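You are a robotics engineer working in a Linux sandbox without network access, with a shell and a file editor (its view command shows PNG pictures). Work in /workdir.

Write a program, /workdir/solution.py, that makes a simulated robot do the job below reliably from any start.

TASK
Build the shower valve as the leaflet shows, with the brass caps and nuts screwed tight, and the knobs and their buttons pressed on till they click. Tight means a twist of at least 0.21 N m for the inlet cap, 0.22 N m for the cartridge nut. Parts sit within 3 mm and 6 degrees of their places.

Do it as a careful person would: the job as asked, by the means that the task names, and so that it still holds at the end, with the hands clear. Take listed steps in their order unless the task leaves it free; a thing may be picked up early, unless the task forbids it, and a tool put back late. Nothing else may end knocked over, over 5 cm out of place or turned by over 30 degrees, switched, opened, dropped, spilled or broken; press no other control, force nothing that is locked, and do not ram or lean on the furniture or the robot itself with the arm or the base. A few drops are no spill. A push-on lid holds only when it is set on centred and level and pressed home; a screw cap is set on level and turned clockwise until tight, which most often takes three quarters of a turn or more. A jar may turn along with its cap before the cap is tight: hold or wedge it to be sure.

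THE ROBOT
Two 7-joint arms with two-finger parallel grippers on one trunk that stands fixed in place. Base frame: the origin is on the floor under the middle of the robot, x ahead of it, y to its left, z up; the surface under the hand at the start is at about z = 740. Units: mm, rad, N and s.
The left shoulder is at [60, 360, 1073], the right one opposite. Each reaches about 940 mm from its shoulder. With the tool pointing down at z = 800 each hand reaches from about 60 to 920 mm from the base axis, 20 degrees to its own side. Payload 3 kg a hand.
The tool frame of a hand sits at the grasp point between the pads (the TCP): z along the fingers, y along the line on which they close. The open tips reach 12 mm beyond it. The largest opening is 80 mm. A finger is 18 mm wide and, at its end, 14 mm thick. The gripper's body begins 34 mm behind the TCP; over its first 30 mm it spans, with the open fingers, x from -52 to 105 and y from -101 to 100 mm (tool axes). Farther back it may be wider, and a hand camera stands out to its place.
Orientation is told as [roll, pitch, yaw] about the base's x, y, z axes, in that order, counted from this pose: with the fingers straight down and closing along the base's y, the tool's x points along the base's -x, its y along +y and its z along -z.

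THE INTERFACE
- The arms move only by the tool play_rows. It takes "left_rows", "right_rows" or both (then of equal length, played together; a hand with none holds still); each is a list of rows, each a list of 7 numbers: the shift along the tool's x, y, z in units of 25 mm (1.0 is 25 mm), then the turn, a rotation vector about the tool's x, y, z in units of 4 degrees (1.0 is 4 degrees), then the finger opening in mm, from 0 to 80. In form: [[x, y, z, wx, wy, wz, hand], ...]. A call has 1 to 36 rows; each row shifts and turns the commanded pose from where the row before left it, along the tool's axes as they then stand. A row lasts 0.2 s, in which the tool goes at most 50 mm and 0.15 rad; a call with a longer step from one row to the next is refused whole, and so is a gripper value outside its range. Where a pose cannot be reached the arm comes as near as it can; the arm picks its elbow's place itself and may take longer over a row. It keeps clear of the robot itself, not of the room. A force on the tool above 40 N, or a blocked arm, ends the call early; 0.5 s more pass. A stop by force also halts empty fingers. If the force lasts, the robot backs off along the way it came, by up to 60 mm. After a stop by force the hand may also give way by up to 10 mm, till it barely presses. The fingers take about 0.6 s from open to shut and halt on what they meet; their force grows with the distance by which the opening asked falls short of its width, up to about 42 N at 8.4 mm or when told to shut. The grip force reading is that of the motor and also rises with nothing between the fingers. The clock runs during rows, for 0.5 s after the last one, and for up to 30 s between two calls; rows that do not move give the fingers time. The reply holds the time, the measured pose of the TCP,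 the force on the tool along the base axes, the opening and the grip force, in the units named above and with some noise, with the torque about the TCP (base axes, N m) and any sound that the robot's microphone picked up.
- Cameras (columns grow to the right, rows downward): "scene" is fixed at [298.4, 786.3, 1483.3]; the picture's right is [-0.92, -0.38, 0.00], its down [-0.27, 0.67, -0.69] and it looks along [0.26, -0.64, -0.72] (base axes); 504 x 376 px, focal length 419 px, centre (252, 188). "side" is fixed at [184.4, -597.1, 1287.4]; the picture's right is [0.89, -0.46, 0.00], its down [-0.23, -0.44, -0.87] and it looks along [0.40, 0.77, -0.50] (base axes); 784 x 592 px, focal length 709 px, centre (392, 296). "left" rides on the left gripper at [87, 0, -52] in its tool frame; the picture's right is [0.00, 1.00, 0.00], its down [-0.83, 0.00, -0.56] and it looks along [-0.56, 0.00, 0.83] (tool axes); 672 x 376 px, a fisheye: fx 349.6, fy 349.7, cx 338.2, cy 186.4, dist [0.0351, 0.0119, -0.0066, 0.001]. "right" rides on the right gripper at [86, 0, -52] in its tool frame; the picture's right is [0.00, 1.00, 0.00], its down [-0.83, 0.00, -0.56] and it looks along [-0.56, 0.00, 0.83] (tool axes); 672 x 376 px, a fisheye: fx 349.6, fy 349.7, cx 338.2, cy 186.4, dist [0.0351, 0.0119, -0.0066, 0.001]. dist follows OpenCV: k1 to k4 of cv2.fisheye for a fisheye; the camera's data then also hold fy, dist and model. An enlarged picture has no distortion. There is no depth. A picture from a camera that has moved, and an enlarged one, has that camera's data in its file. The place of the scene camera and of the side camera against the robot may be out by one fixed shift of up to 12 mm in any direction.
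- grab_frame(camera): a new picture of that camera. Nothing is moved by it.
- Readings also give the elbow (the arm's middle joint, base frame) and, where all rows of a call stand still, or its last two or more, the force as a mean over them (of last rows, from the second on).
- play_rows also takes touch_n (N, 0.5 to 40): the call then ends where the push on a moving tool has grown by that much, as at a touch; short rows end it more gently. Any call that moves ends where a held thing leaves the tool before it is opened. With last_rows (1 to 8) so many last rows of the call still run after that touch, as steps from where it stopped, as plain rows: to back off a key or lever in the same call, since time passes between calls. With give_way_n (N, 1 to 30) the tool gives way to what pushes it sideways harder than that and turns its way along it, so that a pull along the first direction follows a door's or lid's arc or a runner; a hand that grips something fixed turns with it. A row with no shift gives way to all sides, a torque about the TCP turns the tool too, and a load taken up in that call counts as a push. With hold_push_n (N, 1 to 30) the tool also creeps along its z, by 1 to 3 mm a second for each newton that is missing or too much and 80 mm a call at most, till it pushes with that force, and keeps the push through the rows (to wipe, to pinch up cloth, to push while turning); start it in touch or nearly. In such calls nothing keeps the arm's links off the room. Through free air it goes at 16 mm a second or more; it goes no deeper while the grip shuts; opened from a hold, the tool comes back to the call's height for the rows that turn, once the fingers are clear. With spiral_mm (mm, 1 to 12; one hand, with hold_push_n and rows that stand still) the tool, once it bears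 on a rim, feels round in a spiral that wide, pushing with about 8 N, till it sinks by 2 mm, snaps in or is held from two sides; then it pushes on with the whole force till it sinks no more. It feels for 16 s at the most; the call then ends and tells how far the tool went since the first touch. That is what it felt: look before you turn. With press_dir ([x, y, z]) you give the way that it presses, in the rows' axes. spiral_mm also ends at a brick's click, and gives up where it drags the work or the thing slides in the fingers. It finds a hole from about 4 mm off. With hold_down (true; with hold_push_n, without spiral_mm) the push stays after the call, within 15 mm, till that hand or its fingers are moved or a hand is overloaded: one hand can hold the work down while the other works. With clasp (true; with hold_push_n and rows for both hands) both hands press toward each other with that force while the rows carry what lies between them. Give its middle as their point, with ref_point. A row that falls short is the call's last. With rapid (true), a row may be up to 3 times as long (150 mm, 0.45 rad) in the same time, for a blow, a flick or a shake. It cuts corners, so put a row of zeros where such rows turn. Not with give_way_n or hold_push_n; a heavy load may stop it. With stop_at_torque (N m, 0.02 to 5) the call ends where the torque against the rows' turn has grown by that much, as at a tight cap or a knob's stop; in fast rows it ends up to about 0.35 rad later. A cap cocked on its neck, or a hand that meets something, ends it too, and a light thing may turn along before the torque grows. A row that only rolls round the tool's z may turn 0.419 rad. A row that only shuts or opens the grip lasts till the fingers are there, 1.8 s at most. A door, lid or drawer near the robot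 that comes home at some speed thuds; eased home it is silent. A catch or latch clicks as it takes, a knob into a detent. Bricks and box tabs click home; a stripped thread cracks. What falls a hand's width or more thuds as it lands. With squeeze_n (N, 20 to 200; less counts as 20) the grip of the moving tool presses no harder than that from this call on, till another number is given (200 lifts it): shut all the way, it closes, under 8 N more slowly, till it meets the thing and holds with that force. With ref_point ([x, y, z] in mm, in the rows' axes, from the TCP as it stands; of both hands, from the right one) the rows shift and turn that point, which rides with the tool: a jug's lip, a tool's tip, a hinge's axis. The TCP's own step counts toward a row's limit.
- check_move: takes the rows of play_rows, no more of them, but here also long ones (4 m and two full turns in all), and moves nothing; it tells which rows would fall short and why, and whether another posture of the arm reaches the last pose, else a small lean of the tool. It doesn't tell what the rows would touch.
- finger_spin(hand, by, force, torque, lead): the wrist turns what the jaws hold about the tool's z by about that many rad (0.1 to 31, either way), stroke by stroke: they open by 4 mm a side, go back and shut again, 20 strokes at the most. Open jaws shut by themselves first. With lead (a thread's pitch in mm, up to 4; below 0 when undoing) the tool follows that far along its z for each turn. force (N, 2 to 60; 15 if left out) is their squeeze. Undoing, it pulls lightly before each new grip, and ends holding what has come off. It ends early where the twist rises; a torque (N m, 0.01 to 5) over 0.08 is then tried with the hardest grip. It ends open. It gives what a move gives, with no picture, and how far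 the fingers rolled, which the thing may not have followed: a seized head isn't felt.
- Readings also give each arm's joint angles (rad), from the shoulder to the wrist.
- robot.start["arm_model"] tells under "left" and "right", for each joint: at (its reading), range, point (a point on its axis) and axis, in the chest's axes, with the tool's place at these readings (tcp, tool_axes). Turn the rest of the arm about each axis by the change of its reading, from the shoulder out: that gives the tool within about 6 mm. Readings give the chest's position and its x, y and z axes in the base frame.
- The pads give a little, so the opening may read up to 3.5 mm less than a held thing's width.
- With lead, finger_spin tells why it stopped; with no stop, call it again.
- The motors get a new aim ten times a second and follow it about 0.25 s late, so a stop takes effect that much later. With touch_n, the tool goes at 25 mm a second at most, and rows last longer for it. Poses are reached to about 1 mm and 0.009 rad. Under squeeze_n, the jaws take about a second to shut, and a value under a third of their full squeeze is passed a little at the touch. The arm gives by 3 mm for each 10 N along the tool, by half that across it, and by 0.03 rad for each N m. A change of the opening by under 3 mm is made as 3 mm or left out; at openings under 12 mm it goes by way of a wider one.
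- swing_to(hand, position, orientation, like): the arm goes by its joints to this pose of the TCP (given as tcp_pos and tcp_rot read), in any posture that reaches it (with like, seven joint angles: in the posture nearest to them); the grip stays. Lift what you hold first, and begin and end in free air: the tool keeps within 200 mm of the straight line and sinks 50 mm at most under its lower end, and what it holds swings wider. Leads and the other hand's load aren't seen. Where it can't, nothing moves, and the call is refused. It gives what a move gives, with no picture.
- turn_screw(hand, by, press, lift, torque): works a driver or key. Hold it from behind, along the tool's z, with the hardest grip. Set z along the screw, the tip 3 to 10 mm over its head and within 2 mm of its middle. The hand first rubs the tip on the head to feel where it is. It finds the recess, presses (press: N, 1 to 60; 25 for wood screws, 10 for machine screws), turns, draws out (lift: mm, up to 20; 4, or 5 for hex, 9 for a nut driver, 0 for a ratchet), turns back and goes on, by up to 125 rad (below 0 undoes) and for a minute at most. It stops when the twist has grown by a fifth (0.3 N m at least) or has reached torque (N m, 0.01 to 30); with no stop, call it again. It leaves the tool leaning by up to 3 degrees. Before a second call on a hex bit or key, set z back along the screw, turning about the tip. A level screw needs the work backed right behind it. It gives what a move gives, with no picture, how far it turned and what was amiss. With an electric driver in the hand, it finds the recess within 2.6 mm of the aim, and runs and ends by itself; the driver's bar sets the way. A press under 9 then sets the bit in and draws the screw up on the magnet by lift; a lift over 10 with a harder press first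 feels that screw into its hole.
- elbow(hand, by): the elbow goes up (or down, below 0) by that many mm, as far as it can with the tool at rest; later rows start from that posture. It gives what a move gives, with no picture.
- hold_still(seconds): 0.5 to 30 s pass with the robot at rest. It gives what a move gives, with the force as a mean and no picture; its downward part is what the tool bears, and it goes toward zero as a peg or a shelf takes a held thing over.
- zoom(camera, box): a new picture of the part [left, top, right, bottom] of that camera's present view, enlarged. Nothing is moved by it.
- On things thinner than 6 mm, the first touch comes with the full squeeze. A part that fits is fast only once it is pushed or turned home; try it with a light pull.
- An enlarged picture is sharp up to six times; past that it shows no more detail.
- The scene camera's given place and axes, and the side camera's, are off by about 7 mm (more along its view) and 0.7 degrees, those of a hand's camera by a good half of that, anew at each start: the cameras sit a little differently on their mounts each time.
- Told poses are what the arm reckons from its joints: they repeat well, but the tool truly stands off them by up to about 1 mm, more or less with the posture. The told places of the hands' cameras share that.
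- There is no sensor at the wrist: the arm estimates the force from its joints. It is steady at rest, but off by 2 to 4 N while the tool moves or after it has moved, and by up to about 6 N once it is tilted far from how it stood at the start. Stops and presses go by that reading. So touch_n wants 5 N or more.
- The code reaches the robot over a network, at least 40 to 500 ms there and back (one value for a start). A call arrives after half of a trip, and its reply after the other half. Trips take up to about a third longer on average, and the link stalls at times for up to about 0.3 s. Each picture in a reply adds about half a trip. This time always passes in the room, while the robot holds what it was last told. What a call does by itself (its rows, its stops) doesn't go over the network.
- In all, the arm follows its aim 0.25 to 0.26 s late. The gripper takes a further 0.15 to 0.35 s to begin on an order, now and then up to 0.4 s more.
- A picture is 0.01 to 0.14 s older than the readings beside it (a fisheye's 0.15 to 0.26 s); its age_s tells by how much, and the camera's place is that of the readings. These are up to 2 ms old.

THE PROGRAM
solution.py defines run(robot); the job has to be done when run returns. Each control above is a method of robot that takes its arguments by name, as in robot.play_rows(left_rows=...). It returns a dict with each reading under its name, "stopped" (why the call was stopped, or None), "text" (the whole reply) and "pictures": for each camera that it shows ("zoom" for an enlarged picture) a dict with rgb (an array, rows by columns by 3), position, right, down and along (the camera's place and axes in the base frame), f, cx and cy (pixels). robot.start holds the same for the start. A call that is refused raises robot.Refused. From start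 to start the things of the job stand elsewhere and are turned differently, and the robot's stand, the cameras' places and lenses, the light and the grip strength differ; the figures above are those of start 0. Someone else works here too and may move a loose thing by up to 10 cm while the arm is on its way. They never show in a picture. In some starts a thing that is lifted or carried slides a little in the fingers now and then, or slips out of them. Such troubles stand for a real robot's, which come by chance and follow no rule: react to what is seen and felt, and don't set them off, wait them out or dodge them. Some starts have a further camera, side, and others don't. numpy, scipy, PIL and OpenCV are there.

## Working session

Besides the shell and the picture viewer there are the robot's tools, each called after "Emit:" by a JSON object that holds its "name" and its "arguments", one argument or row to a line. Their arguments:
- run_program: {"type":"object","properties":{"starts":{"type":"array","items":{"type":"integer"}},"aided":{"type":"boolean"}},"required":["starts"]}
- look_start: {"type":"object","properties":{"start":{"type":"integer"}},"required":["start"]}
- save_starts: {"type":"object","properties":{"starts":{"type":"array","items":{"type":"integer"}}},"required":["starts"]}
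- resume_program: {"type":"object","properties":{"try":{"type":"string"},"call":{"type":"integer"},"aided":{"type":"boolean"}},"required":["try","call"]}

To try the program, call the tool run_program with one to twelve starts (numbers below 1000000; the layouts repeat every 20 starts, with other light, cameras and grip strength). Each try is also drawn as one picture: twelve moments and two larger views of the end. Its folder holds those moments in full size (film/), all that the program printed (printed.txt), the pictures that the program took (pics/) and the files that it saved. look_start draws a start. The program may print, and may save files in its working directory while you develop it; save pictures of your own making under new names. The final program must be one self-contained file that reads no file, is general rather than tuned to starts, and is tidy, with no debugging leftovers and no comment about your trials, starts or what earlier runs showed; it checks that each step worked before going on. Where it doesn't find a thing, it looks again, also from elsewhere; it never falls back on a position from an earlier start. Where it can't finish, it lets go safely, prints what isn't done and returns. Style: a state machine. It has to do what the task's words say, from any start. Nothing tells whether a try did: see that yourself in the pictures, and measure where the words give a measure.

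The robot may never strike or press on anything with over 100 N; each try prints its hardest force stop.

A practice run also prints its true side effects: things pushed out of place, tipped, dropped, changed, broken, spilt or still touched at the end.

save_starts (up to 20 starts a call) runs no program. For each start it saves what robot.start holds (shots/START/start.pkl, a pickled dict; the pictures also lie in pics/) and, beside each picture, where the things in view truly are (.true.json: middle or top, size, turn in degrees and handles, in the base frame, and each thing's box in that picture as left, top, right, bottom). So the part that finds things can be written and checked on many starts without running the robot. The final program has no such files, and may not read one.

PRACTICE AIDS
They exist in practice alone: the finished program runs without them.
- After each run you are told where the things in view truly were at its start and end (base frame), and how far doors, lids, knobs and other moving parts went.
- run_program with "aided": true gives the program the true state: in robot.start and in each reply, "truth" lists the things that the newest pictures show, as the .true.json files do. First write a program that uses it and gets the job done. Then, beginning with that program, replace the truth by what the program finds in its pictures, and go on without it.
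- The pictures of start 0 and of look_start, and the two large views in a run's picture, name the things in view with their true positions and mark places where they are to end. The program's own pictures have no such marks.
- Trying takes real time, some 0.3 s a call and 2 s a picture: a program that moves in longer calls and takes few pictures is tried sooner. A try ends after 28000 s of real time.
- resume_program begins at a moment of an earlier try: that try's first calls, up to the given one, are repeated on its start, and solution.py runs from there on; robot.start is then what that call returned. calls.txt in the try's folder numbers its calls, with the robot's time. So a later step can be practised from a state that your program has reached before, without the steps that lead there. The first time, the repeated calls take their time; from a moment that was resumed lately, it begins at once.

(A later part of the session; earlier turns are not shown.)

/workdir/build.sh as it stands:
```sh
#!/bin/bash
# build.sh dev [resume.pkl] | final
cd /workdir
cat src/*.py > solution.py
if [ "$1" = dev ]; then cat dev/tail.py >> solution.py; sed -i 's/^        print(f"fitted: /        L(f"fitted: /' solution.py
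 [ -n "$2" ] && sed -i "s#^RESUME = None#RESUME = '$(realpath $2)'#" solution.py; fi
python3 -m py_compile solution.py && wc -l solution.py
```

```bash
cd /workdir && ./build.sh final && grep -c '.\{121,\}' solution.py; grep -n 'UNREADABLE' solution.py; tail -5 solution.py; ls runs | tail -4
```

```text
1801 solution.py
0
1112:UNREADABLE = (ValueError, IndexError, cv2.error)                # what a fit raises when a picture shows too little
1215:            except (Setback, self.arm.robot.Refused, *UNREADABLE) as trouble:
        return State.DONE


def run(robot):
    Job(robot).run()
052_start92
052_start94
052_start98
053_start85
```

Emit:
{"name": "run_program", "arguments": {
  "starts": [100,101,102,103,104,106]
}}

```text
start 100: the program ran to its end; ended at 1375 s after 777 calls; force stops 0; side effects: none; picture: runs/054_start100/film.png
truly, at the start (base frame, mm): check valve middle [532.0, 257.0, 750.0], turned 148.0 degrees; gauze strainer middle [462.0, 258.0, 747.0], turned -50.0 degrees; check valve middle [555.0, -136.0, 750.0], turned 63.0 degrees; gauze strainer middle [714.0, 9.0, 747.0], turned 98.0 degrees; thermostat cartridge middle [600.0, -249.0, 772.0], turned -31.0 degrees; chrome sleeve middle [664.0, 454.0, 760.0], turned -147.0 degrees; flow cartridge middle [569.0, 320.0, 772.0], turned -35.0 degrees; chrome sleeve middle [616.0, -136.0, 760.0], turned -145.0 degrees; trim plate middle [765.0, 300.0, 754.0], turned -90.0 degrees; stop ring middle [794.0, 72.0, 745.0], turned 35.0 degrees; inlet cap middle [550.0, 521.0, 753.0], turned -122.0 degrees; inlet cap middle [506.0, -100.0, 753.0], turned -151.0 degrees; cartridge nut middle [480.0, 440.0, 748.0], turned -156.0 degrees; black knob middle [479.0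, 143.0, 753.0], turned 158.0 degrees; red knob button middle [442.0, -170.0, 748.0], turned -152.0 degrees; cartridge nut middle [495.0, 27.0, 748.0], turned -140.0 degrees
truly, at the end (base frame, mm): check valve middle [631.0, 198.0, 790.0], turned 133.0 degrees; gauze strainer middle [631.0, 198.0, 799.0], turned -51.0 degrees; check valve middle [630.0, 1.0, 790.0], turned 3.0 degrees; gauze strainer middle [630.0, 1.0, 799.0], turned -173.0 degrees; thermostat cartridge middle [630.0, 136.0, 804.0], turned -36.0 degrees; chrome sleeve middle [630.0, 136.0, 800.0], turned -147.0 degrees; flow cartridge middle [630.0, 64.0, 804.0], turned -44.0 degrees; chrome sleeve middle [631.0, 64.0, 800.0], turned -145.0 degrees; trim plate middle [630.0, 101.0, 813.0], turned -90.0 degrees; stop ring middle [630.0, 136.0, 825.0], turned 83.0 degrees; inlet cap middle [630.0, 198.0, 796.0], turned -120.0 degrees; inlet cap middle [630.0, 2.0, 796.0], turned -110.0 degrees; cartridge nut middle [630.0, 64.0, 794.0], turned -160.0 degrees; black knob middle [630.0, 136.0, 834.0], turned 158.0 degrees; red knob button middle [630.0, 136.0, 848.0], turned -152.0 degrees; cartridge nut middle [630.0, 136.0, 794.0], turned -107.0 degrees
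fitted: check valve on HOT
fitted: check valve on COLD
fitted: gauze strainer on HOT
fitted: gauze strainer on COLD
fitted: inlet cap on HOT
fitted: inlet cap on COLD
fitted: thermostat cartridge on TEMP
fitted: flow cartridge on FLOW
fitted: cartridge nut on TEMP
fitted: cartridge nut on FLOW
fitted: chrome sleeve on TEMP
fitted: chrome sleeve on FLOW
fitted: trim plate on MIDDLE
fitted: stop ring on TEMP
fitted: black knob on TEMP
fitted: chrome knob on FLOW
fitted: red knob button on TEMP
fitted: blue knob button on FLOW

start 101: the program ran to its end; ended at 1301 s after 776 calls; force stops 0; side effects: none; picture: runs/054_start101/film.png
truly, at the start (base frame, mm): check valve middle [552.0, 359.0, 750.0], turned -109.0 degrees; gauze strainer middle [419.0, 411.0, 747.0], turned 30.0 degrees; check valve middle [417.0, -254.0, 750.0], turned 114.0 degrees; gauze strainer middle [582.0, -144.0, 747.0], turned -61.0 degrees; thermostat cartridge middle [634.0, -178.0, 772.0], turned 103.0 degrees; chrome sleeve middle [427.0, 205.0, 760.0], turned 53.0 degrees; flow cartridge middle [624.0, 37.0, 772.0], turned 92.0 degrees; chrome sleeve middle [469.0, -358.0, 760.0], turned -172.0 degrees; trim plate middle [615.0, 200.0, 754.0], turned -90.0 degrees; stop ring middle [346.0, -245.0, 745.0], turned -19.0 degrees; inlet cap middle [358.0, 130.0, 753.0], turned 93.0 degrees; inlet cap middle [355.0, -57.0, 753.0], turned -169.0 degrees; cartridge nut middle [340.0, 0.0, 748.0], turned 6.0 degrees; black knob middle [526.0, 163.0, 753.0], turned -6.0 degrees; red knob button middle [347.0, -322.0, 748.0], turned -130.0 degrees; cartridge nut middle [578.0, -212.0, 748.0], turned -107.0 degrees
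truly, at the end (base frame, mm): check valve middle [480.0, 98.0, 790.0], turned -113.0 degrees; gauze strainer middle [480.0, 98.0, 799.0], turned 30.0 degrees; check valve middle [480.0, -97.0, 790.0], turned 114.0 degrees; gauze strainer middle [480.0, -97.0, 799.0], turned -77.0 degrees; thermostat cartridge middle [481.0, 36.0, 804.0], turned 91.0 degrees; chrome sleeve middle [480.0, 35.0, 800.0], turned 53.0 degrees; flow cartridge middle [480.0, -36.0, 804.0], turned 94.0 degrees; chrome sleeve middle [480.0, -36.0, 800.0], turned -172.0 degrees; trim plate middle [480.0, 0.0, 813.0], turned -90.0 degrees; stop ring middle [481.0, 36.0, 825.0], turned -21.0 degrees; inlet cap middle [480.0, 98.0, 796.0], turned 103.0 degrees; inlet cap middle [480.0, -98.0, 796.0], turned -143.0 degrees; cartridge nut middle [480.0, 36.0, 794.0], turned 16.0 degrees; black knob middle [480.0, 36.0, 834.0], turned -66.0 degrees; red knob button middle [480.0, 36.0, 848.0], turned -131.0 degrees; cartridge nut middle [480.0, -36.0, 794.0], turned -56.0 degrees
fitted: check valve on HOT
fitted: check valve on COLD
fitted: gauze strainer on HOT
fitted: gauze strainer on COLD
fitted: inlet cap on HOT
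PICK: the fingers did not find the inlet cap
fitted: inlet cap on COLD
fitted: thermostat cartridge on TEMP
fitted: flow cartridge on FLOW
fitted: cartridge nut on TEMP
fitted: cartridge nut on FLOW
fitted: chrome sleeve on TEMP
fitted: chrome sleeve on FLOW
fitted: trim plate on MIDDLE
fitted: stop ring on TEMP
fitted: black knob on TEMP
fitted: chrome knob on FLOW
fitted: red knob button on TEMP
fitted: blue knob button on FLOW

start 102: the program ran to its end; ended at 1345 s after 767 calls; force stops 0; side effects: none; picture: runs/054_start102/film.png
truly, at the start (base frame, mm): check valve middle [463.0, -67.0, 750.0], turned 128.0 degrees; gauze strainer middle [585.0, 338.0, 747.0], turned -5.0 degrees; check valve middle [414.0, -89.0, 750.0], turned 93.0 degrees; gauze strainer middle [465.0, -172.0, 747.0], turned 116.0 degrees; thermostat cartridge middle [442.0, -380.0, 772.0], turned 144.0 degrees; chrome sleeve middle [487.0, 147.0, 760.0], turned 0.0 degrees; flow cartridge middle [708.0, -94.0, 772.0], turned -31.0 degrees; chrome sleeve middle [663.0, -202.0, 760.0], turned -119.0 degrees; trim plate middle [715.0, 200.0, 754.0], turned -90.0 degrees; stop ring middle [677.0, -376.0, 745.0], turned 50.0 degrees; inlet cap middle [419.0, 102.0, 753.0], turned -153.0 degrees; inlet cap middle [520.0, -318.0, 753.0], turned -80.0 degrees; cartridge nut middle [566.0, 243.0, 748.0], turned 141.0 degrees; black knob middle [735.0, 21.0, 753.0], turned -2.0 degrees; red knob button middle [542.0, -242.0, 748.0], turned 75.0 degrees; cartridge nut middle [461.0, -232.0, 748.0], turned 145.0 degrees
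truly, at the end (base frame, mm): check valve middle [581.0, 97.0, 790.0], turned 83.0 degrees; gauze strainer middle [581.0, 97.0, 799.0], turned -7.0 degrees; check valve middle [581.0, -98.0, 790.0], turned 93.0 degrees; gauze strainer middle [581.0, -98.0, 799.0], turned 131.0 degrees; thermostat cartridge middle [580.0, 36.0, 804.0], turned 150.0 degrees; chrome sleeve middle [581.0, 36.0, 800.0], turned -29.0 degrees; flow cartridge middle [580.0, -36.0, 804.0], turned -58.0 degrees; chrome sleeve middle [581.0, -36.0, 800.0], turned -120.0 degrees; trim plate middle [581.0, -1.0, 813.0], turned -90.0 degrees; stop ring middle [581.0, 36.0, 825.0], turned 50.0 degrees; inlet cap middle [580.0, 98.0, 796.0], turned -129.0 degrees; inlet cap middle [580.0, -98.0, 796.0], turned -42.0 degrees; cartridge nut middle [580.0, 36.0, 794.0], turned 147.0 degrees; black knob middle [580.0, 36.0, 834.0], turned -3.0 degrees; red knob button middle [580.0, 36.0, 848.0], turned 76.0 degrees; cartridge nut middle [580.0, -36.0, 794.0], turned 173.0 degrees
fitted: check valve on HOT
fitted: check valve on COLD
fitted: gauze strainer on HOT
fitted: gauze strainer on COLD
fitted: inlet cap on HOT
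fitted: inlet cap on COLD
fitted: thermostat cartridge on TEMP
fitted: flow cartridge on FLOW
fitted: cartridge nut on TEMP
fitted: cartridge nut on FLOW
fitted: chrome sleeve on TEMP
fitted: chrome sleeve on FLOW
fitted: trim plate on MIDDLE
fitted: stop ring on TEMP
fitted: black knob on TEMP
fitted: chrome knob on FLOW
fitted: red knob button on TEMP
fitted: blue knob button on FLOW

start 103: the program ran to its end; ended at 1571 s after 816 calls; force stops 0; side effects: none; picture: runs/054_start103/film.png
truly, at the start (base frame, mm): check valve middle [426.0, 249.0, 750.0], turned 173.0 degrees; gauze strainer middle [384.0, 238.0, 747.0], turned -23.0 degrees; check valve middle [382.0, -337.0, 750.0], turned 23.0 degrees; gauze strainer middle [345.0, -45.0, 747.0], turned -176.0 degrees; thermostat cartridge middle [391.0, -71.0, 772.0], turned -39.0 degrees; chrome sleeve middle [539.0, 410.0, 760.0], turned -147.0 degrees; flow cartridge middle [377.0, 310.0, 772.0], turned 37.0 degrees; chrome sleeve middle [469.0, -404.0, 760.0], turned 7.0 degrees; trim plate middle [665.0, 200.0, 754.0], turned -90.0 degrees; stop ring middle [447.0, -49.0, 745.0], turned -159.0 degrees; inlet cap middle [390.0, 82.0, 753.0], turned 6.0 degrees; inlet cap middle [485.0, -279.0, 753.0], turned -30.0 degrees; cartridge nut middle [446.0, 361.0, 748.0], turned -128.0 degrees; black knob middle [424.0, 176.0, 753.0], turned 169.0 degrees; red knob button middle [411.0, -137.0, 748.0], turned 22.0 degrees; cartridge nut middle [606.0, -187.0, 748.0], turned 132.0 degrees
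truly, at the end (base frame, mm): check valve middle [531.0, 98.0, 790.0], turned 98.0 degrees; gauze strainer middle [531.0, 98.0, 800.0], turned -24.0 degrees; check valve middle [530.0, -99.0, 790.0], turned 23.0 degrees; gauze strainer middle [530.0, -98.0, 799.0], turned 94.0 degrees; thermostat cartridge middle [530.0, 36.0, 804.0], turned -56.0 degrees; chrome sleeve middle [531.0, 36.0, 800.0], turned -161.0 degrees; flow cartridge middle [531.0, -36.0, 804.0], turned 25.0 degrees; chrome sleeve middle [531.0, -36.0, 800.0], turned 6.0 degrees; trim plate middle [531.0, 0.0, 813.0], turned -90.0 degrees; stop ring middle [530.0, 36.0, 825.0], turned 10.0 degrees; inlet cap middle [530.0, 98.0, 796.0], turned 113.0 degrees; inlet cap middle [530.0, -98.0, 796.0], turned 5.0 degrees; cartridge nut middle [530.0, -36.0, 794.0], turned -130.0 degrees; black knob middle [530.0, 36.0, 834.0], turned 169.0 degrees; red knob button middle [530.0, 36.0, 848.0], turned 54.0 degrees; cartridge nut middle [530.0, 36.0, 794.0], turned -176.0 degrees
fitted: check valve on HOT
fitted: check valve on COLD
fitted: gauze strainer on HOT
fitted: gauze strainer on COLD
fitted: inlet cap on HOT
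fitted: inlet cap on COLD
fitted: thermostat cartridge on TEMP
fitted: flow cartridge on FLOW
fitted: cartridge nut on TEMP
fitted: cartridge nut on FLOW
CARRY: the chrome sleeve has slid in the fingers
fitted: chrome sleeve on TEMP
fitted: chrome sleeve on FLOW
fitted: trim plate on MIDDLE
fitted: stop ring on TEMP
fitted: black knob on TEMP
fitted: chrome knob on FLOW
fitted: red knob button on TEMP
fitted: blue knob button on FLOW

start 104: the program ran to its end; ended at 1340 s after 794 calls; force stops 0; side effects: none; picture: runs/054_start104/film.png
truly, at the start (base frame, mm): check valve middle [410.0, 268.0, 750.0], turned -117.0 degrees; gauze strainer middle [265.0, 11.0, 747.0], turned -65.0 degrees; check valve middle [629.0, -129.0, 750.0], turned -160.0 degrees; gauze strainer middle [314.0, -169.0, 747.0], turned 46.0 degrees; thermostat cartridge middle [562.0, 55.0, 772.0], turned 132.0 degrees; chrome sleeve middle [361.0, 351.0, 760.0], turned 109.0 degrees; flow cartridge middle [390.0, 458.0, 772.0], turned -28.0 degrees; chrome sleeve middle [370.0, -338.0, 760.0], turned -136.0 degrees; trim plate middle [565.0, 250.0, 754.0], turned -90.0 degrees; stop ring middle [522.0, -176.0, 745.0], turned 62.0 degrees; inlet cap middle [476.0, 286.0, 753.0], turned 147.0 degrees; inlet cap middle [447.0, -233.0, 753.0], turned 0.0 degrees; cartridge nut middle [292.0, -69.0, 748.0], turned 114.0 degrees; black knob middle [286.0, 236.0, 753.0], turned -178.0 degrees; red knob button middle [336.0, 21.0, 748.0], turned -4.0 degrees; cartridge nut middle [533.0, -92.0, 748.0], turned -175.0 degrees
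truly, at the end (base frame, mm): check valve middle [431.0, 148.0, 790.0], turned -117.0 degrees; gauze strainer middle [431.0, 148.0, 799.0], turned -66.0 degrees; check valve middle [431.0, -48.0, 790.0], turned -70.0 degrees; gauze strainer middle [431.0, -48.0, 799.0], turned 45.0 degrees; thermostat cartridge middle [430.0, 86.0, 804.0], turned 131.0 degrees; chrome sleeve middle [431.0, 86.0, 800.0], turned 109.0 degrees; flow cartridge middle [430.0, 14.0, 804.0], turned -34.0 degrees; chrome sleeve middle [431.0, 14.0, 800.0], turned -135.0 degrees; trim plate middle [431.0, 50.0, 813.0], turned -90.0 degrees; stop ring middle [431.0, 86.0, 825.0], turned 66.0 degrees; inlet cap middle [430.0, 148.0, 796.0], turned 132.0 degrees; inlet cap middle [430.0, -48.0, 796.0], turned 35.0 degrees; cartridge nut middle [430.0, 14.0, 794.0], turned 154.0 degrees; black knob middle [430.0, 86.0, 834.0], turned -178.0 degrees; red knob button middle [430.0, 86.0, 848.0], turned -94.0 degrees; cartridge nut middle [430.0, 86.0, 794.0], turned -172.0 degrees
fitted: check valve on HOT
fitted: check valve on COLD
fitted: gauze strainer on HOT
fitted: gauze strainer on COLD
fitted: inlet cap on HOT
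fitted: inlet cap on COLD
fitted: thermostat cartridge on TEMP
fitted: flow cartridge on FLOW
fitted: cartridge nut on TEMP
fitted: cartridge nut on FLOW
fitted: chrome sleeve on TEMP
fitted: chrome sleeve on FLOW
fitted: trim plate on MIDDLE
fitted: stop ring on TEMP
fitted: black knob on TEMP
fitted: chrome knob on FLOW
fitted: red knob button on TEMP
fitted: blue knob button on FLOW

start 106: the program ran to its end; ended at 1725 s after 836 calls; force stops 0; side effects: none; picture: runs/054_start106/film.png
truly, at the start (base frame, mm): check valve middle [548.0, 422.0, 750.0], turned -150.0 degrees; gauze strainer middle [395.0, 75.0, 747.0], turned 59.0 degrees; check valve middle [334.0, -203.0, 750.0], turned -100.0 degrees; gauze strainer middle [561.0, -122.0, 747.0], turned 74.0 degrees; thermostat cartridge middle [392.0, -431.0, 772.0], turned -130.0 degrees; chrome sleeve middle [497.0, 488.0, 760.0], turned -138.0 degrees; flow cartridge middle [405.0, 330.0, 772.0], turned 13.0 degrees; chrome sleeve middle [362.0, -66.0, 760.0], turned 46.0 degrees; trim plate middle [615.0, 250.0, 754.0], turned -90.0 degrees; stop ring middle [414.0, -254.0, 745.0], turned -107.0 degrees; inlet cap middle [466.0, 337.0, 753.0], turned -1.0 degrees; inlet cap middle [575.0, -235.0, 753.0], turned 175.0 degrees; cartridge nut middle [383.0, 185.0, 748.0], turned -140.0 degrees; black knob middle [399.0, 10.0, 753.0], turned -7.0 degrees; red knob button middle [384.0, -173.0, 748.0], turned -149.0 degrees; cartridge nut middle [480.0, -205.0, 748.0], turned 49.0 degrees
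truly, at the end (base frame, mm): check valve middle [480.0, 147.0, 790.0], turned -161.0 degrees; gauze strainer middle [480.0, -48.0, 800.0], turned -32.0 degrees; check valve middle [480.0, -48.0, 790.0], turned -100.0 degrees; gauze strainer middle [480.0, 147.0, 799.0], turned 20.0 degrees; thermostat cartridge middle [480.0, 86.0, 804.0], turned -138.0 degrees; chrome sleeve middle [480.0, 14.0, 800.0], turned -138.0 degrees; flow cartridge middle [480.0, 14.0, 804.0], turned 12.0 degrees; chrome sleeve middle [480.0, 86.0, 800.0], turned 77.0 degrees; trim plate middle [480.0, 50.0, 813.0], turned -90.0 degrees; stop ring middle [480.0, 86.0, 825.0], turned -108.0 degrees; inlet cap middle [480.0, -48.0, 796.0], turned -152.0 degrees; inlet cap middle [480.0, 148.0, 796.0], turned -87.0 degrees; cartridge nut middle [480.0, 86.0, 794.0], turned -113.0 degrees; black knob middle [480.0, 86.0, 834.0], turned -81.0 degrees; red knob button middle [480.0, 86.0, 848.0], turned -147.0 degrees; cartridge nut middle [480.0, 14.0, 794.0], turned 84.0 degrees
fitted: check valve on HOT
fitted: check valve on COLD
fitted: gauze strainer on HOT
fitted: gauze strainer on COLD
CARRY: the inlet cap has slid in the fingers
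PICK: the inlet cap has to be taken in another way
PICK: the fingers did not find the inlet cap
fitted: inlet cap on HOT
fitted: inlet cap on COLD
fitted: thermostat cartridge on TEMP
fitted: flow cartridge on FLOW
fitted: cartridge nut on TEMP
fitted: cartridge nut on FLOW
fitted: chrome sleeve on TEMP
fitted: chrome sleeve on FLOW
fitted: trim plate on MIDDLE
fitted: stop ring on TEMP
fitted: black knob on TEMP
fitted: chrome knob on FLOW
fitted: red knob button on TEMP
fitted: blue knob button on FLOW
```

```bash
cd /workdir && cat dev/ends.py && ls runs/054_start101 runs/054_start101/film | head -40 && python3 dev/ends.py runs/054_start100 runs/054_start101 runs/054_start102 runs/054_start103 runs/054_start104 runs/054_start106
```

```text
import sys,glob,json,numpy as np,pickle
from PIL import Image, ImageDraw
T=[]
for r in sys.argv[1:]:
    im=Image.open(sorted(glob.glob(f'/workdir/runs/{r}/film/*.png'))[-1]).convert('RGB'); print(r,im.size)
    T.append(im.resize((520,int(520*im.height/im.width)),Image.LANCZOS)); ImageDraw.Draw(T[-1]).text((3,3),r,fill='yellow')
o=Image.new('RGB',(520*min(3,len(T)),392*((len(T)+2)//3)))
for i,t in enumerate(T): o.paste(t,(i%3*520,i//3*392))
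o.save('/workdir/dev/o.png')
runs/054_start101:
calls.txt
film
film.png
pics
printed.txt
solution.py

runs/054_start101/film:
00_0s.png
01_35s.png
02_85s.png
03_125s.png
04_196s.png
05_310s.png
06_431s.png
07_664s.png
08_776s.png
09_909s.png
10_1121s.png
11_1301s.pngTraceback (most recent call last):
  File "/workdir/dev/ends.py", line 5, in <module>
    im=Image.open(sorted(glob.glob(f'/workdir/runs/{r}/film/*.png'))[-1]).convert('RGB'); print(r,im.size)
                  ~~~~~~~~~~~~~~~~~~~~~~~~~~~~~~~~~~~~~~~~~~~~~~~~~~^^^^
IndexError: list index out of range
```

```bash
cd /workdir && python3 dev/ends.py 054_start100 054_start101 054_start102 054_start103 054_start104 054_start106
```

```text
054_start100 (640, 400)
054_start101 (640, 400)
054_start102 (640, 400)
054_start103 (640, 400)
054_start104 (640, 400)
054_start106 (640, 400)
```

View /workdir/dev/o.png

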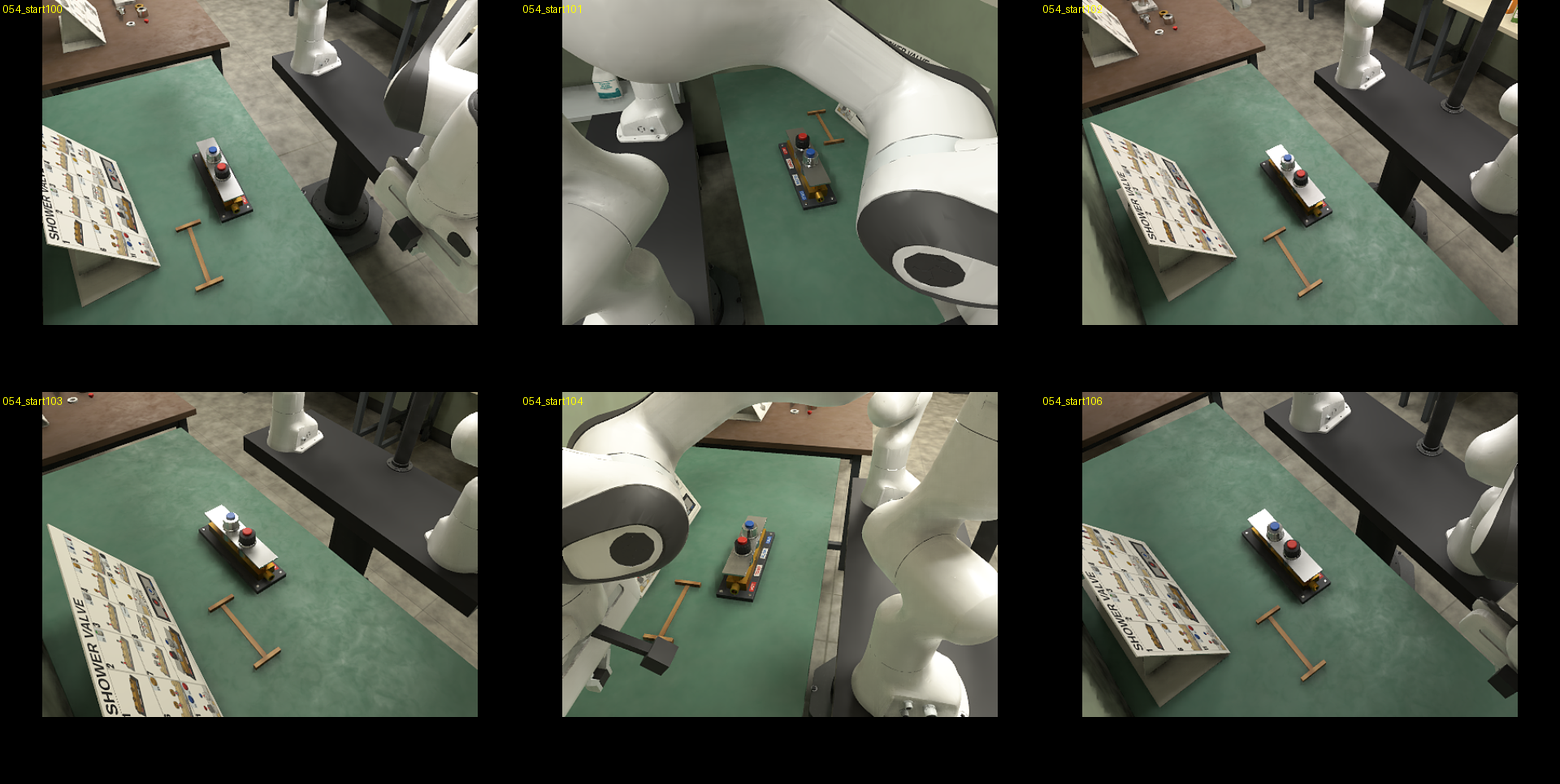

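Emit:
{"name": "run_program", "arguments": {
  "starts": [105,107,108,109,110,111]
}}

```text
start 105: the program ran to its end; ended at 1586 s after 980 calls; force stops 0; side effects: none; picture: runs/055_start105/film.png
truly, at the start (base frame, mm): check valve middle [435.0, 124.0, 750.0], turned 13.0 degrees; gauze strainer middle [357.0, 367.0, 747.0], turned 126.0 degrees; check valve middle [374.0, 145.0, 750.0], turned -82.0 degrees; gauze strainer middle [437.0, 204.0, 747.0], turned 171.0 degrees; thermostat cartridge middle [505.0, -307.0, 772.0], turned 120.0 degrees; chrome sleeve middle [603.0, 594.0, 760.0], turned -134.0 degrees; flow cartridge middle [410.0, 410.0, 772.0], turned -122.0 degrees; chrome sleeve middle [502.0, -53.0, 760.0], turned 86.0 degrees; trim plate middle [665.0, 350.0, 754.0], turned -90.0 degrees; stop ring middle [681.0, 182.0, 745.0], turned -44.0 degrees; inlet cap middle [411.0, 304.0, 753.0], turned -171.0 degrees; inlet cap middle [491.0, -189.0, 753.0], turned 142.0 degrees; cartridge nut middle [607.0, 171.0, 748.0], turned 177.0 degrees; black knob middle [497.0, 559.0, 753.0], turned 166.0 degrees; red knob button middle [586.0, -135.0, 748.0], turned -132.0 degrees; cartridge nut middle [666.0, 18.0, 748.0], turned 72.0 degrees
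truly, at the end (base frame, mm): check valve middle [530.0, 248.0, 790.0], turned 88.0 degrees; gauze strainer middle [531.0, 52.0, 799.0], turned 159.0 degrees; check valve middle [531.0, 52.0, 790.0], turned -84.0 degrees; gauze strainer middle [530.0, 248.0, 799.0], turned 95.0 degrees; thermostat cartridge middle [531.0, 186.0, 804.0], turned 124.0 degrees; chrome sleeve middle [530.0, 114.0, 800.0], turned -135.0 degrees; flow cartridge middle [530.0, 114.0, 804.0], turned -84.0 degrees; chrome sleeve middle [530.0, 186.0, 800.0], turned 71.0 degrees; trim plate middle [531.0, 150.0, 813.0], turned -90.0 degrees; stop ring middle [531.0, 186.0, 825.0], turned -43.0 degrees; inlet cap middle [530.0, 248.0, 796.0], turned -139.0 degrees; inlet cap middle [530.0, 52.0, 796.0], turned -121.0 degrees; cartridge nut middle [530.0, 114.0, 794.0], turned 83.0 degrees; black knob middle [530.0, 186.0, 834.0], turned 166.0 degrees; red knob button middle [530.0, 186.0, 848.0], turned -132.0 degrees; cartridge nut middle [530.0, 186.0, 794.0], turned 90.0 degrees
fitted: check valve on HOT
fitted: check valve on COLD
fitted: gauze strainer on HOT
fitted: gauze strainer on COLD
fitted: inlet cap on HOT
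fitted: inlet cap on COLD
CARRY: the right arm was stopped: stopped in row 8 (right hand): the held thing left the tool; the commanded pose is now the measured one
fitted: thermostat cartridge on TEMP
CARRY: the flow cartridge has slid in the fingers
fitted: flow cartridge on FLOW
fitted: cartridge nut on TEMP
fitted: cartridge nut on FLOW
fitted: chrome sleeve on TEMP
fitted: chrome sleeve on FLOW
fitted: trim plate on MIDDLE
fitted: stop ring on TEMP
fitted: black knob on TEMP
fitted: chrome knob on FLOW
fitted: red knob button on TEMP
fitted: blue knob button on FLOW

start 107: the program ran to its end; ended at 1499 s after 756 calls; force stops 0; side effects: none; picture: runs/055_start107/film.png
truly, at the start (base frame, mm): check valve middle [546.0, 257.0, 750.0], turned -95.0 degrees; gauze strainer middle [692.0, 367.0, 747.0], turned 129.0 degrees; check valve middle [443.0, -92.0, 750.0], turned -126.0 degrees; gauze strainer middle [624.0, 7.0, 747.0], turned 142.0 degrees; thermostat cartridge middle [681.0, 124.0, 772.0], turned 71.0 degrees; chrome sleeve middle [376.0, 397.0, 760.0], turned -161.0 degrees; flow cartridge middle [366.0, 191.0, 772.0], turned 28.0 degrees; chrome sleeve middle [579.0, -103.0, 760.0], turned 158.0 degrees; trim plate middle [615.0, 300.0, 754.0], turned -90.0 degrees; stop ring middle [380.0, 114.0, 745.0], turned 15.0 degrees; inlet cap middle [450.0, 362.0, 753.0], turned -97.0 degrees; inlet cap middle [337.0, -297.0, 753.0], turned 86.0 degrees; cartridge nut middle [492.0, 449.0, 748.0], turned 82.0 degrees; black knob middle [393.0, 295.0, 753.0], turned -9.0 degrees; red knob button middle [365.0, -174.0, 748.0], turned 38.0 degrees; cartridge nut middle [335.0, 48.0, 748.0], turned 177.0 degrees
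truly, at the end (base frame, mm): check valve middle [480.0, 197.0, 790.0], turned -20.0 degrees; gauze strainer middle [481.0, 1.0, 799.0], turned 52.0 degrees; check valve middle [481.0, 1.0, 790.0], turned -124.0 degrees; gauze strainer middle [481.0, 197.0, 799.0], turned 141.0 degrees; thermostat cartridge middle [480.0, 136.0, 804.0], turned 15.0 degrees; chrome sleeve middle [481.0, 64.0, 800.0], turned 152.0 degrees; flow cartridge middle [480.0, 64.0, 804.0], turned -11.0 degrees; chrome sleeve middle [481.0, 136.0, 800.0], turned 158.0 degrees; trim plate middle [481.0, 99.0, 813.0], turned -90.0 degrees; stop ring middle [481.0, 136.0, 825.0], turned -73.0 degrees; inlet cap middle [480.0, 198.0, 796.0], turned -57.0 degrees; inlet cap middle [480.0, 2.0, 796.0], turned 133.0 degrees; cartridge nut middle [480.0, 64.0, 794.0], turned 86.0 degrees; black knob middle [480.0, 136.0, 834.0], turned -10.0 degrees; red knob button middle [480.0, 136.0, 848.0], turned 36.0 degrees; cartridge nut middle [480.0, 136.0, 794.0], turned -139.0 degrees
fitted: check valve on HOT
fitted: check valve on COLD
fitted: gauze strainer on HOT
fitted: gauze strainer on COLD
fitted: inlet cap on HOT
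fitted: inlet cap on COLD
fitted: thermostat cartridge on TEMP
fitted: flow cartridge on FLOW
fitted: cartridge nut on TEMP
fitted: cartridge nut on FLOW
fitted: chrome sleeve on TEMP
PICK: the fingers did not find the chrome sleeve
fitted: chrome sleeve on FLOW
fitted: trim plate on MIDDLE
fitted: stop ring on TEMP
fitted: black knob on TEMP
fitted: chrome knob on FLOW
fitted: red knob button on TEMP
fitted: blue knob button on FLOW

start 108: the program ran to its end; ended at 1566 s after 843 calls; force stops 1, the hardest at 40 N; side effects: none; picture: runs/055_start108/film.png
truly, at the start (base frame, mm): check valve middle [455.0, -44.0, 750.0], turned -67.0 degrees; gauze strainer middle [656.0, 12.0, 747.0], turned 61.0 degrees; check valve middle [665.0, -256.0, 750.0], turned 132.0 degrees; gauze strainer middle [555.0, -305.0, 747.0], turned 102.0 degrees; thermostat cartridge middle [399.0, -22.0, 772.0], turned 129.0 degrees; chrome sleeve middle [518.0, 173.0, 760.0], turned 14.0 degrees; flow cartridge middle [470.0, 97.0, 772.0], turned 129.0 degrees; chrome sleeve middle [690.0, -121.0, 760.0], turned -27.0 degrees; trim plate middle [715.0, 150.0, 754.0], turned -90.0 degrees; stop ring middle [498.0, -226.0, 745.0], turned -67.0 degrees; inlet cap middle [435.0, 223.0, 753.0], turned -157.0 degrees; inlet cap middle [432.0, -213.0, 753.0], turned -90.0 degrees; cartridge nut middle [595.0, 211.0, 748.0], turned -91.0 degrees; black knob middle [633.0, 403.0, 753.0], turned 11.0 degrees; red knob button middle [766.0, -21.0, 748.0], turned -38.0 degrees; cartridge nut middle [779.0, -264.0, 748.0], turned -73.0 degrees
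truly, at the end (base frame, mm): check valve middle [580.0, -148.0, 790.0], turned -171.0 degrees; gauze strainer middle [580.0, -148.0, 799.0], turned 75.0 degrees; check valve middle [580.0, 48.0, 790.0], turned 131.0 degrees; gauze strainer middle [580.0, 48.0, 799.0], turned 102.0 degrees; thermostat cartridge middle [580.0, -14.0, 804.0], turned 105.0 degrees; chrome sleeve middle [580.0, -86.0, 800.0], turned 12.0 degrees; flow cartridge middle [580.0, -86.0, 804.0], turned 125.0 degrees; chrome sleeve middle [581.0, -14.0, 800.0], turned -87.0 degrees; trim plate middle [581.0, -51.0, 813.0], turned -90.0 degrees; stop ring middle [581.0, -14.0, 825.0], turned -50.0 degrees; inlet cap middle [580.0, 48.0, 796.0], turned -150.0 degrees; inlet cap middle [580.0, -148.0, 796.0], turned -34.0 degrees; cartridge nut middle [580.0, -14.0, 794.0], turned -99.0 degrees; black knob middle [580.0, -14.0, 834.0], turned 11.0 degrees; red knob button middle [580.0, -14.0, 848.0], turned 6.0 degrees; cartridge nut middle [580.0, -86.0, 794.0], turned -23.0 degrees
fitted: check valve on HOT
fitted: check valve on COLD
fitted: gauze strainer on HOT
CARRY: the gauze strainer has slid in the fingers
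fitted: gauze strainer on COLD
fitted: inlet cap on HOT
PICK: the fingers did not find the inlet cap
fitted: inlet cap on COLD
fitted: thermostat cartridge on TEMP
fitted: flow cartridge on FLOW
CARRY: the left arm was stopped: stopped in row 9 (left hand): the held thing left the tool; the commanded pose is now the measured one
fitted: cartridge nut on TEMP
fitted: cartridge nut on FLOW
fitted: chrome sleeve on TEMP
fitted: chrome sleeve on FLOW
fitted: trim plate on MIDDLE
fitted: stop ring on TEMP
fitted: black knob on TEMP
fitted: chrome knob on FLOW
fitted: red knob button on TEMP
fitted: blue knob button on FLOW

start 109: the program ran to its end; ended at 1302 s after 756 calls; force stops 0; side effects: none; picture: runs/055_start109/film.png
truly, at the start (base frame, mm): check valve middle [494.0, 139.0, 750.0], turned -20.0 degrees; gauze strainer middle [412.0, 119.0, 747.0], turned 168.0 degrees; check valve middle [409.0, -349.0, 750.0], turned -140.0 degrees; gauze strainer middle [445.0, -414.0, 747.0], turned -34.0 degrees; thermostat cartridge middle [733.0, -172.0, 772.0], turned -69.0 degrees; chrome sleeve middle [585.0, 301.0, 760.0], turned 51.0 degrees; flow cartridge middle [474.0, 284.0, 772.0], turned 113.0 degrees; chrome sleeve middle [577.0, -354.0, 760.0], turned 65.0 degrees; trim plate middle [715.0, 200.0, 754.0], turned -90.0 degrees; stop ring middle [640.0, -203.0, 745.0], turned 61.0 degrees; inlet cap middle [550.0, 380.0, 753.0], turned 79.0 degrees; inlet cap middle [515.0, -183.0, 753.0], turned -92.0 degrees; cartridge nut middle [478.0, 36.0, 748.0], turned 171.0 degrees; black knob middle [494.0, 358.0, 753.0], turned -175.0 degrees; red knob button middle [502.0, -246.0, 748.0], turned -128.0 degrees; cartridge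 nut middle [411.0, -30.0, 748.0], turned 34.0 degrees
truly, at the end (base frame, mm): check valve middle [580.0, 98.0, 790.0], turned -80.0 degrees; gauze strainer middle [581.0, 98.0, 799.0], turned 167.0 degrees; check valve middle [580.0, -99.0, 790.0], turned -142.0 degrees; gauze strainer middle [580.0, -99.0, 799.0], turned -35.0 degrees; thermostat cartridge middle [580.0, 36.0, 804.0], turned -107.0 degrees; chrome sleeve middle [580.0, 36.0, 800.0], turned 51.0 degrees; flow cartridge middle [580.0, -37.0, 804.0], turned 123.0 degrees; chrome sleeve middle [580.0, -36.0, 800.0], turned 68.0 degrees; trim plate middle [580.0, -1.0, 813.0], turned -90.0 degrees; stop ring middle [580.0, 36.0, 825.0], turned 60.0 degrees; inlet cap middle [580.0, 98.0, 796.0], turned 86.0 degrees; inlet cap middle [580.0, -98.0, 796.0], turned -76.0 degrees; cartridge nut middle [580.0, 36.0, 794.0], turned -133.0 degrees; black knob middle [580.0, 36.0, 834.0], turned -174.0 degrees; red knob button middle [580.0, 36.0, 848.0], turned -127.0 degrees; cartridge nut middle [580.0, -36.0, 794.0], turned 110.0 degrees
fitted: check valve on HOT
fitted: check valve on COLD
fitted: gauze strainer on HOT
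fitted: gauze strainer on COLD
fitted: inlet cap on HOT
fitted: inlet cap on COLD
fitted: thermostat cartridge on TEMP
fitted: flow cartridge on FLOW
fitted: cartridge nut on TEMP
fitted: cartridge nut on FLOW
fitted: chrome sleeve on TEMP
fitted: chrome sleeve on FLOW
fitted: trim plate on MIDDLE
fitted: stop ring on TEMP
fitted: black knob on TEMP
fitted: chrome knob on FLOW
fitted: red knob button on TEMP
fitted: blue knob button on FLOW

start 110: the program ran to its end; ended at 1531 s after 804 calls; force stops 0; side effects: none; picture: runs/055_start110/film.png
truly, at the start (base frame, mm): check valve middle [444.0, 44.0, 750.0], turned -39.0 degrees; gauze strainer middle [588.0, 193.0, 747.0], turned -50.0 degrees; check valve middle [731.0, -32.0, 750.0], turned 87.0 degrees; gauze strainer middle [460.0, -164.0, 747.0], turned 43.0 degrees; thermostat cartridge middle [642.0, -473.0, 772.0], turned -165.0 degrees; chrome sleeve middle [389.0, 314.0, 760.0], turned -8.0 degrees; flow cartridge middle [444.0, 119.0, 772.0], turned 97.0 degrees; chrome sleeve middle [621.0, -118.0, 760.0], turned 51.0 degrees; trim plate middle [665.0, 200.0, 754.0], turned -90.0 degrees; stop ring middle [537.0, -257.0, 745.0], turned -82.0 degrees; inlet cap middle [468.0, 372.0, 753.0], turned 27.0 degrees; inlet cap middle [393.0, 59.0, 753.0], turned -62.0 degrees; cartridge nut middle [441.0, 498.0, 748.0], turned -48.0 degrees; black knob middle [541.0, 359.0, 753.0], turned -55.0 degrees; red knob button middle [430.0, -260.0, 748.0], turned -117.0 degrees; cartridge nut middle [699.0, -177.0, 748.0], turned -162.0 degrees
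truly, at the end (base frame, mm): check valve middle [531.0, -98.0, 791.0], turned 19.0 degrees; gauze strainer middle [530.0, 97.0, 799.0], turned 10.0 degrees; check valve middle [530.0, 98.0, 790.0], turned 12.0 degrees; gauze strainer middle [531.0, -98.0, 799.0], turned 116.0 degrees; thermostat cartridge middle [530.0, 36.0, 804.0], turned -171.0 degrees; chrome sleeve middle [531.0, -36.0, 800.0], turned -9.0 degrees; flow cartridge middle [530.0, -36.0, 804.0], turned 13.0 degrees; chrome sleeve middle [530.0, 36.0, 800.0], turned -25.0 degrees; trim plate middle [531.0, 0.0, 813.0], turned -90.0 degrees; stop ring middle [531.0, 36.0, 825.0], turned -82.0 degrees; inlet cap middle [530.0, -98.0, 796.0], turned 23.0 degrees; inlet cap middle [530.0, 98.0, 796.0], turned -34.0 degrees; cartridge nut middle [530.0, -36.0, 794.0], turned -45.0 degrees; black knob middle [530.0, 36.0, 834.0], turned -55.0 degrees; red knob button middle [530.0, 36.0, 848.0], turned -120.0 degrees; cartridge nut middle [530.0, 36.0, 794.0], turned 25.0 degrees
fitted: check valve on HOT
fitted: check valve on COLD
fitted: gauze strainer on HOT
PICK: the fingers did not find the gauze strainer
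fitted: gauze strainer on COLD
fitted: inlet cap on HOT
fitted: inlet cap on COLD
fitted: thermostat cartridge on TEMP
fitted: flow cartridge on FLOW
fitted: cartridge nut on TEMP
fitted: cartridge nut on FLOW
fitted: chrome sleeve on TEMP
fitted: chrome sleeve on FLOW
fitted: trim plate on MIDDLE
fitted: stop ring on TEMP
fitted: black knob on TEMP
fitted: chrome knob on FLOW
fitted: red knob button on TEMP
fitted: blue knob button on FLOW

start 111: the program ran to its end; ended at 1345 s after 783 calls; force stops 0; side effects: none; picture: runs/055_start111/film.png
truly, at the start (base frame, mm): check valve middle [403.0, 172.0, 750.0], turned 122.0 degrees; gauze strainer middle [410.0, -162.0, 747.0], turned 31.0 degrees; check valve middle [414.0, -260.0, 750.0], turned 91.0 degrees; gauze strainer middle [589.0, -268.0, 747.0], turned -33.0 degrees; thermostat cartridge middle [575.0, -352.0, 772.0], turned -46.0 degrees; chrome sleeve middle [526.0, 148.0, 760.0], turned 121.0 degrees; flow cartridge middle [428.0, 275.0, 772.0], turned -85.0 degrees; chrome sleeve middle [490.0, -444.0, 760.0], turned -38.0 degrees; trim plate middle [715.0, 150.0, 754.0], turned -90.0 degrees; stop ring middle [646.0, -385.0, 745.0], turned 12.0 degrees; inlet cap middle [630.0, 206.0, 753.0], turned -69.0 degrees; inlet cap middle [482.0, -61.0, 753.0], turned -138.0 degrees; cartridge nut middle [511.0, 351.0, 748.0], turned -52.0 degrees; black knob middle [676.0, -50.0, 753.0], turned 78.0 degrees; red knob button middle [396.0, -483.0, 748.0], turned 95.0 degrees; cartridge nut middle [729.0, -135.0, 748.0], turned -8.0 degrees
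truly, at the end (base frame, mm): check valve middle [581.0, 48.0, 790.0], turned 106.0 degrees; gauze strainer middle [581.0, 48.0, 799.0], turned 31.0 degrees; check valve middle [579.0, -148.0, 790.0], turned 96.0 degrees; gauze strainer middle [580.0, -148.0, 799.0], turned -62.0 degrees; thermostat cartridge middle [580.0, -14.0, 804.0], turned -48.0 degrees; chrome sleeve middle [580.0, -14.0, 800.0], turned 121.0 degrees; flow cartridge middle [580.0, -86.0, 804.0], turned -80.0 degrees; chrome sleeve middle [580.0, -86.0, 800.0], turned -40.0 degrees; trim plate middle [580.0, -50.0, 813.0], turned -90.0 degrees; stop ring middle [581.0, -14.0, 825.0], turned 17.0 degrees; inlet cap middle [580.0, -148.0, 796.0], turned -57.0 degrees; inlet cap middle [580.0, 48.0, 796.0], turned -101.0 degrees; cartridge nut middle [580.0, -86.0, 794.0], turned -48.0 degrees; black knob middle [580.0, -14.0, 834.0], turned -12.0 degrees; red knob button middle [580.0, -14.0, 848.0], turned 95.0 degrees; cartridge nut middle [580.0, -14.0, 794.0], turned -174.0 degrees
fitted: check valve on HOT
fitted: check valve on COLD
fitted: gauze strainer on HOT
fitted: gauze strainer on COLD
fitted: inlet cap on HOT
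fitted: inlet cap on COLD
fitted: thermostat cartridge on TEMP
fitted: flow cartridge on FLOW
fitted: cartridge nut on TEMP
fitted: cartridge nut on FLOW
fitted: chrome sleeve on TEMP
fitted: chrome sleeve on FLOW
fitted: trim plate on MIDDLE
CARRY: the right arm was stopped: stopped in row 12 (right hand): the held thing left the tool; the commanded pose is now the measured one
fitted: stop ring on TEMP
fitted: black knob on TEMP
fitted: chrome knob on FLOW
fitted: red knob button on TEMP
fitted: blue knob button on FLOW
```

```bash
cd /workdir && cp solution.py dev/final_v11.py && cp -r src dev/src_v11 && python3 dev/ends.py 055_start105 055_start107 055_start108 055_start109 055_start110 055_start111 >/dev/null; head -12 runs/055_start108/calls.txt | cut -c1-250; grep -n -i 'force' runs/055_start108/calls.txt | grep -v touch_n | cut -c1-260 | head -20; cat dev/x7.py
```

```text
1 1.4 s play_rows
2 2.4 s swing_to
3 4.8 s swing_to
4 5.0 s check_move
5 8.5 s play_rows
6 8.7 s zoom
7 9.1 s check_move
8 11.4 s play_rows
9 12.9 s swing_to
10 13.1 s zoom
11 13.4 s check_move
12 15.8 s play_rows

def go(job):
    """The whole job, but the hand lets go of parts on the move."""
    import random
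    rnd = random.Random(int(sum(_P.job.arm.robot.start["right_tcp_pos"]) * 10) + SEED); count = {}; carry = Job.carry
    def dropping_carry(s):
        n = len(s.bench.fitted)
        if count.get(n, 0) >= REPEAT or n not in STEPS or rnd.random() > SHARE:
            count[n] = count.get(n, 0) + 1; return carry(s)
        count[n] = count.get(n, 0) + 1; a = s.arm
        def dropping(*goals, step, turn, rest):
            poses = a.path(goals, step, turn); N = len(poses)
            k = max(2, N - 1 - rnd.randint(1, 6)) if rnd.random() < 0.7 else rnd.randint(2, max(2, N - 8))
            if N > 33: a.play(poses[:N - 33]); poses = poses[N - 33:]; k = max(0, k - (N - 33))
            rows = a.rows; w = a.width + 9
            a.rows = lambda p: [r[:6] + [w if i >= k else 0.0] for i, r in enumerate(rows(p))]
            try: a.play((poses + [poses[-1]] * 3)[:k + 3])
            finally: del a.rows
            a.open(w); a.play([a.pose.raised(40)]); a.shut(); at = poses[min(k, len(poses) - 1)]; a.robot.hold_still(seconds=4)
            L("    DROP", f"{s.kind.name[:14]:14} {s.port:4} row {len(poses) - k}/{N} at {((at.position - s.seat) @ turn_z(s.bench.valve_yaw))[:2].round()} foot {at.position[2] - s.tcp_height(0):.0f}")
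            s.setbacks = 0; raise Setback("practice drop")
        a.move = dropping
        try: return carry(s)
        finally: del a.move
    whole = Job.search_all; alls = {}
    def all_(s):
        n = len(s.bench.fitted); alls[n] = alls.get(n, 0) + 1
        if alls[n] > 2 and s.kind in s.missing():
            L("    DROP gone"); s.bench.fitted.append((s.kind, s.port)); s.begin_step(); return State.CHOOSE
        return whole(s)
    Job.carry, Job.search_all = dropping_carry, all_
    global print
    def print(*a): L("PRINT", *a)
    Job.run(job)
SEED, REPEAT, SHARE, STEPS = 1, 1, 0.6, (0, 1, 2, 3, 4, 5, 6, 7, 8, 9, 10, 11, 13, 14, 15, 16, 17)
```

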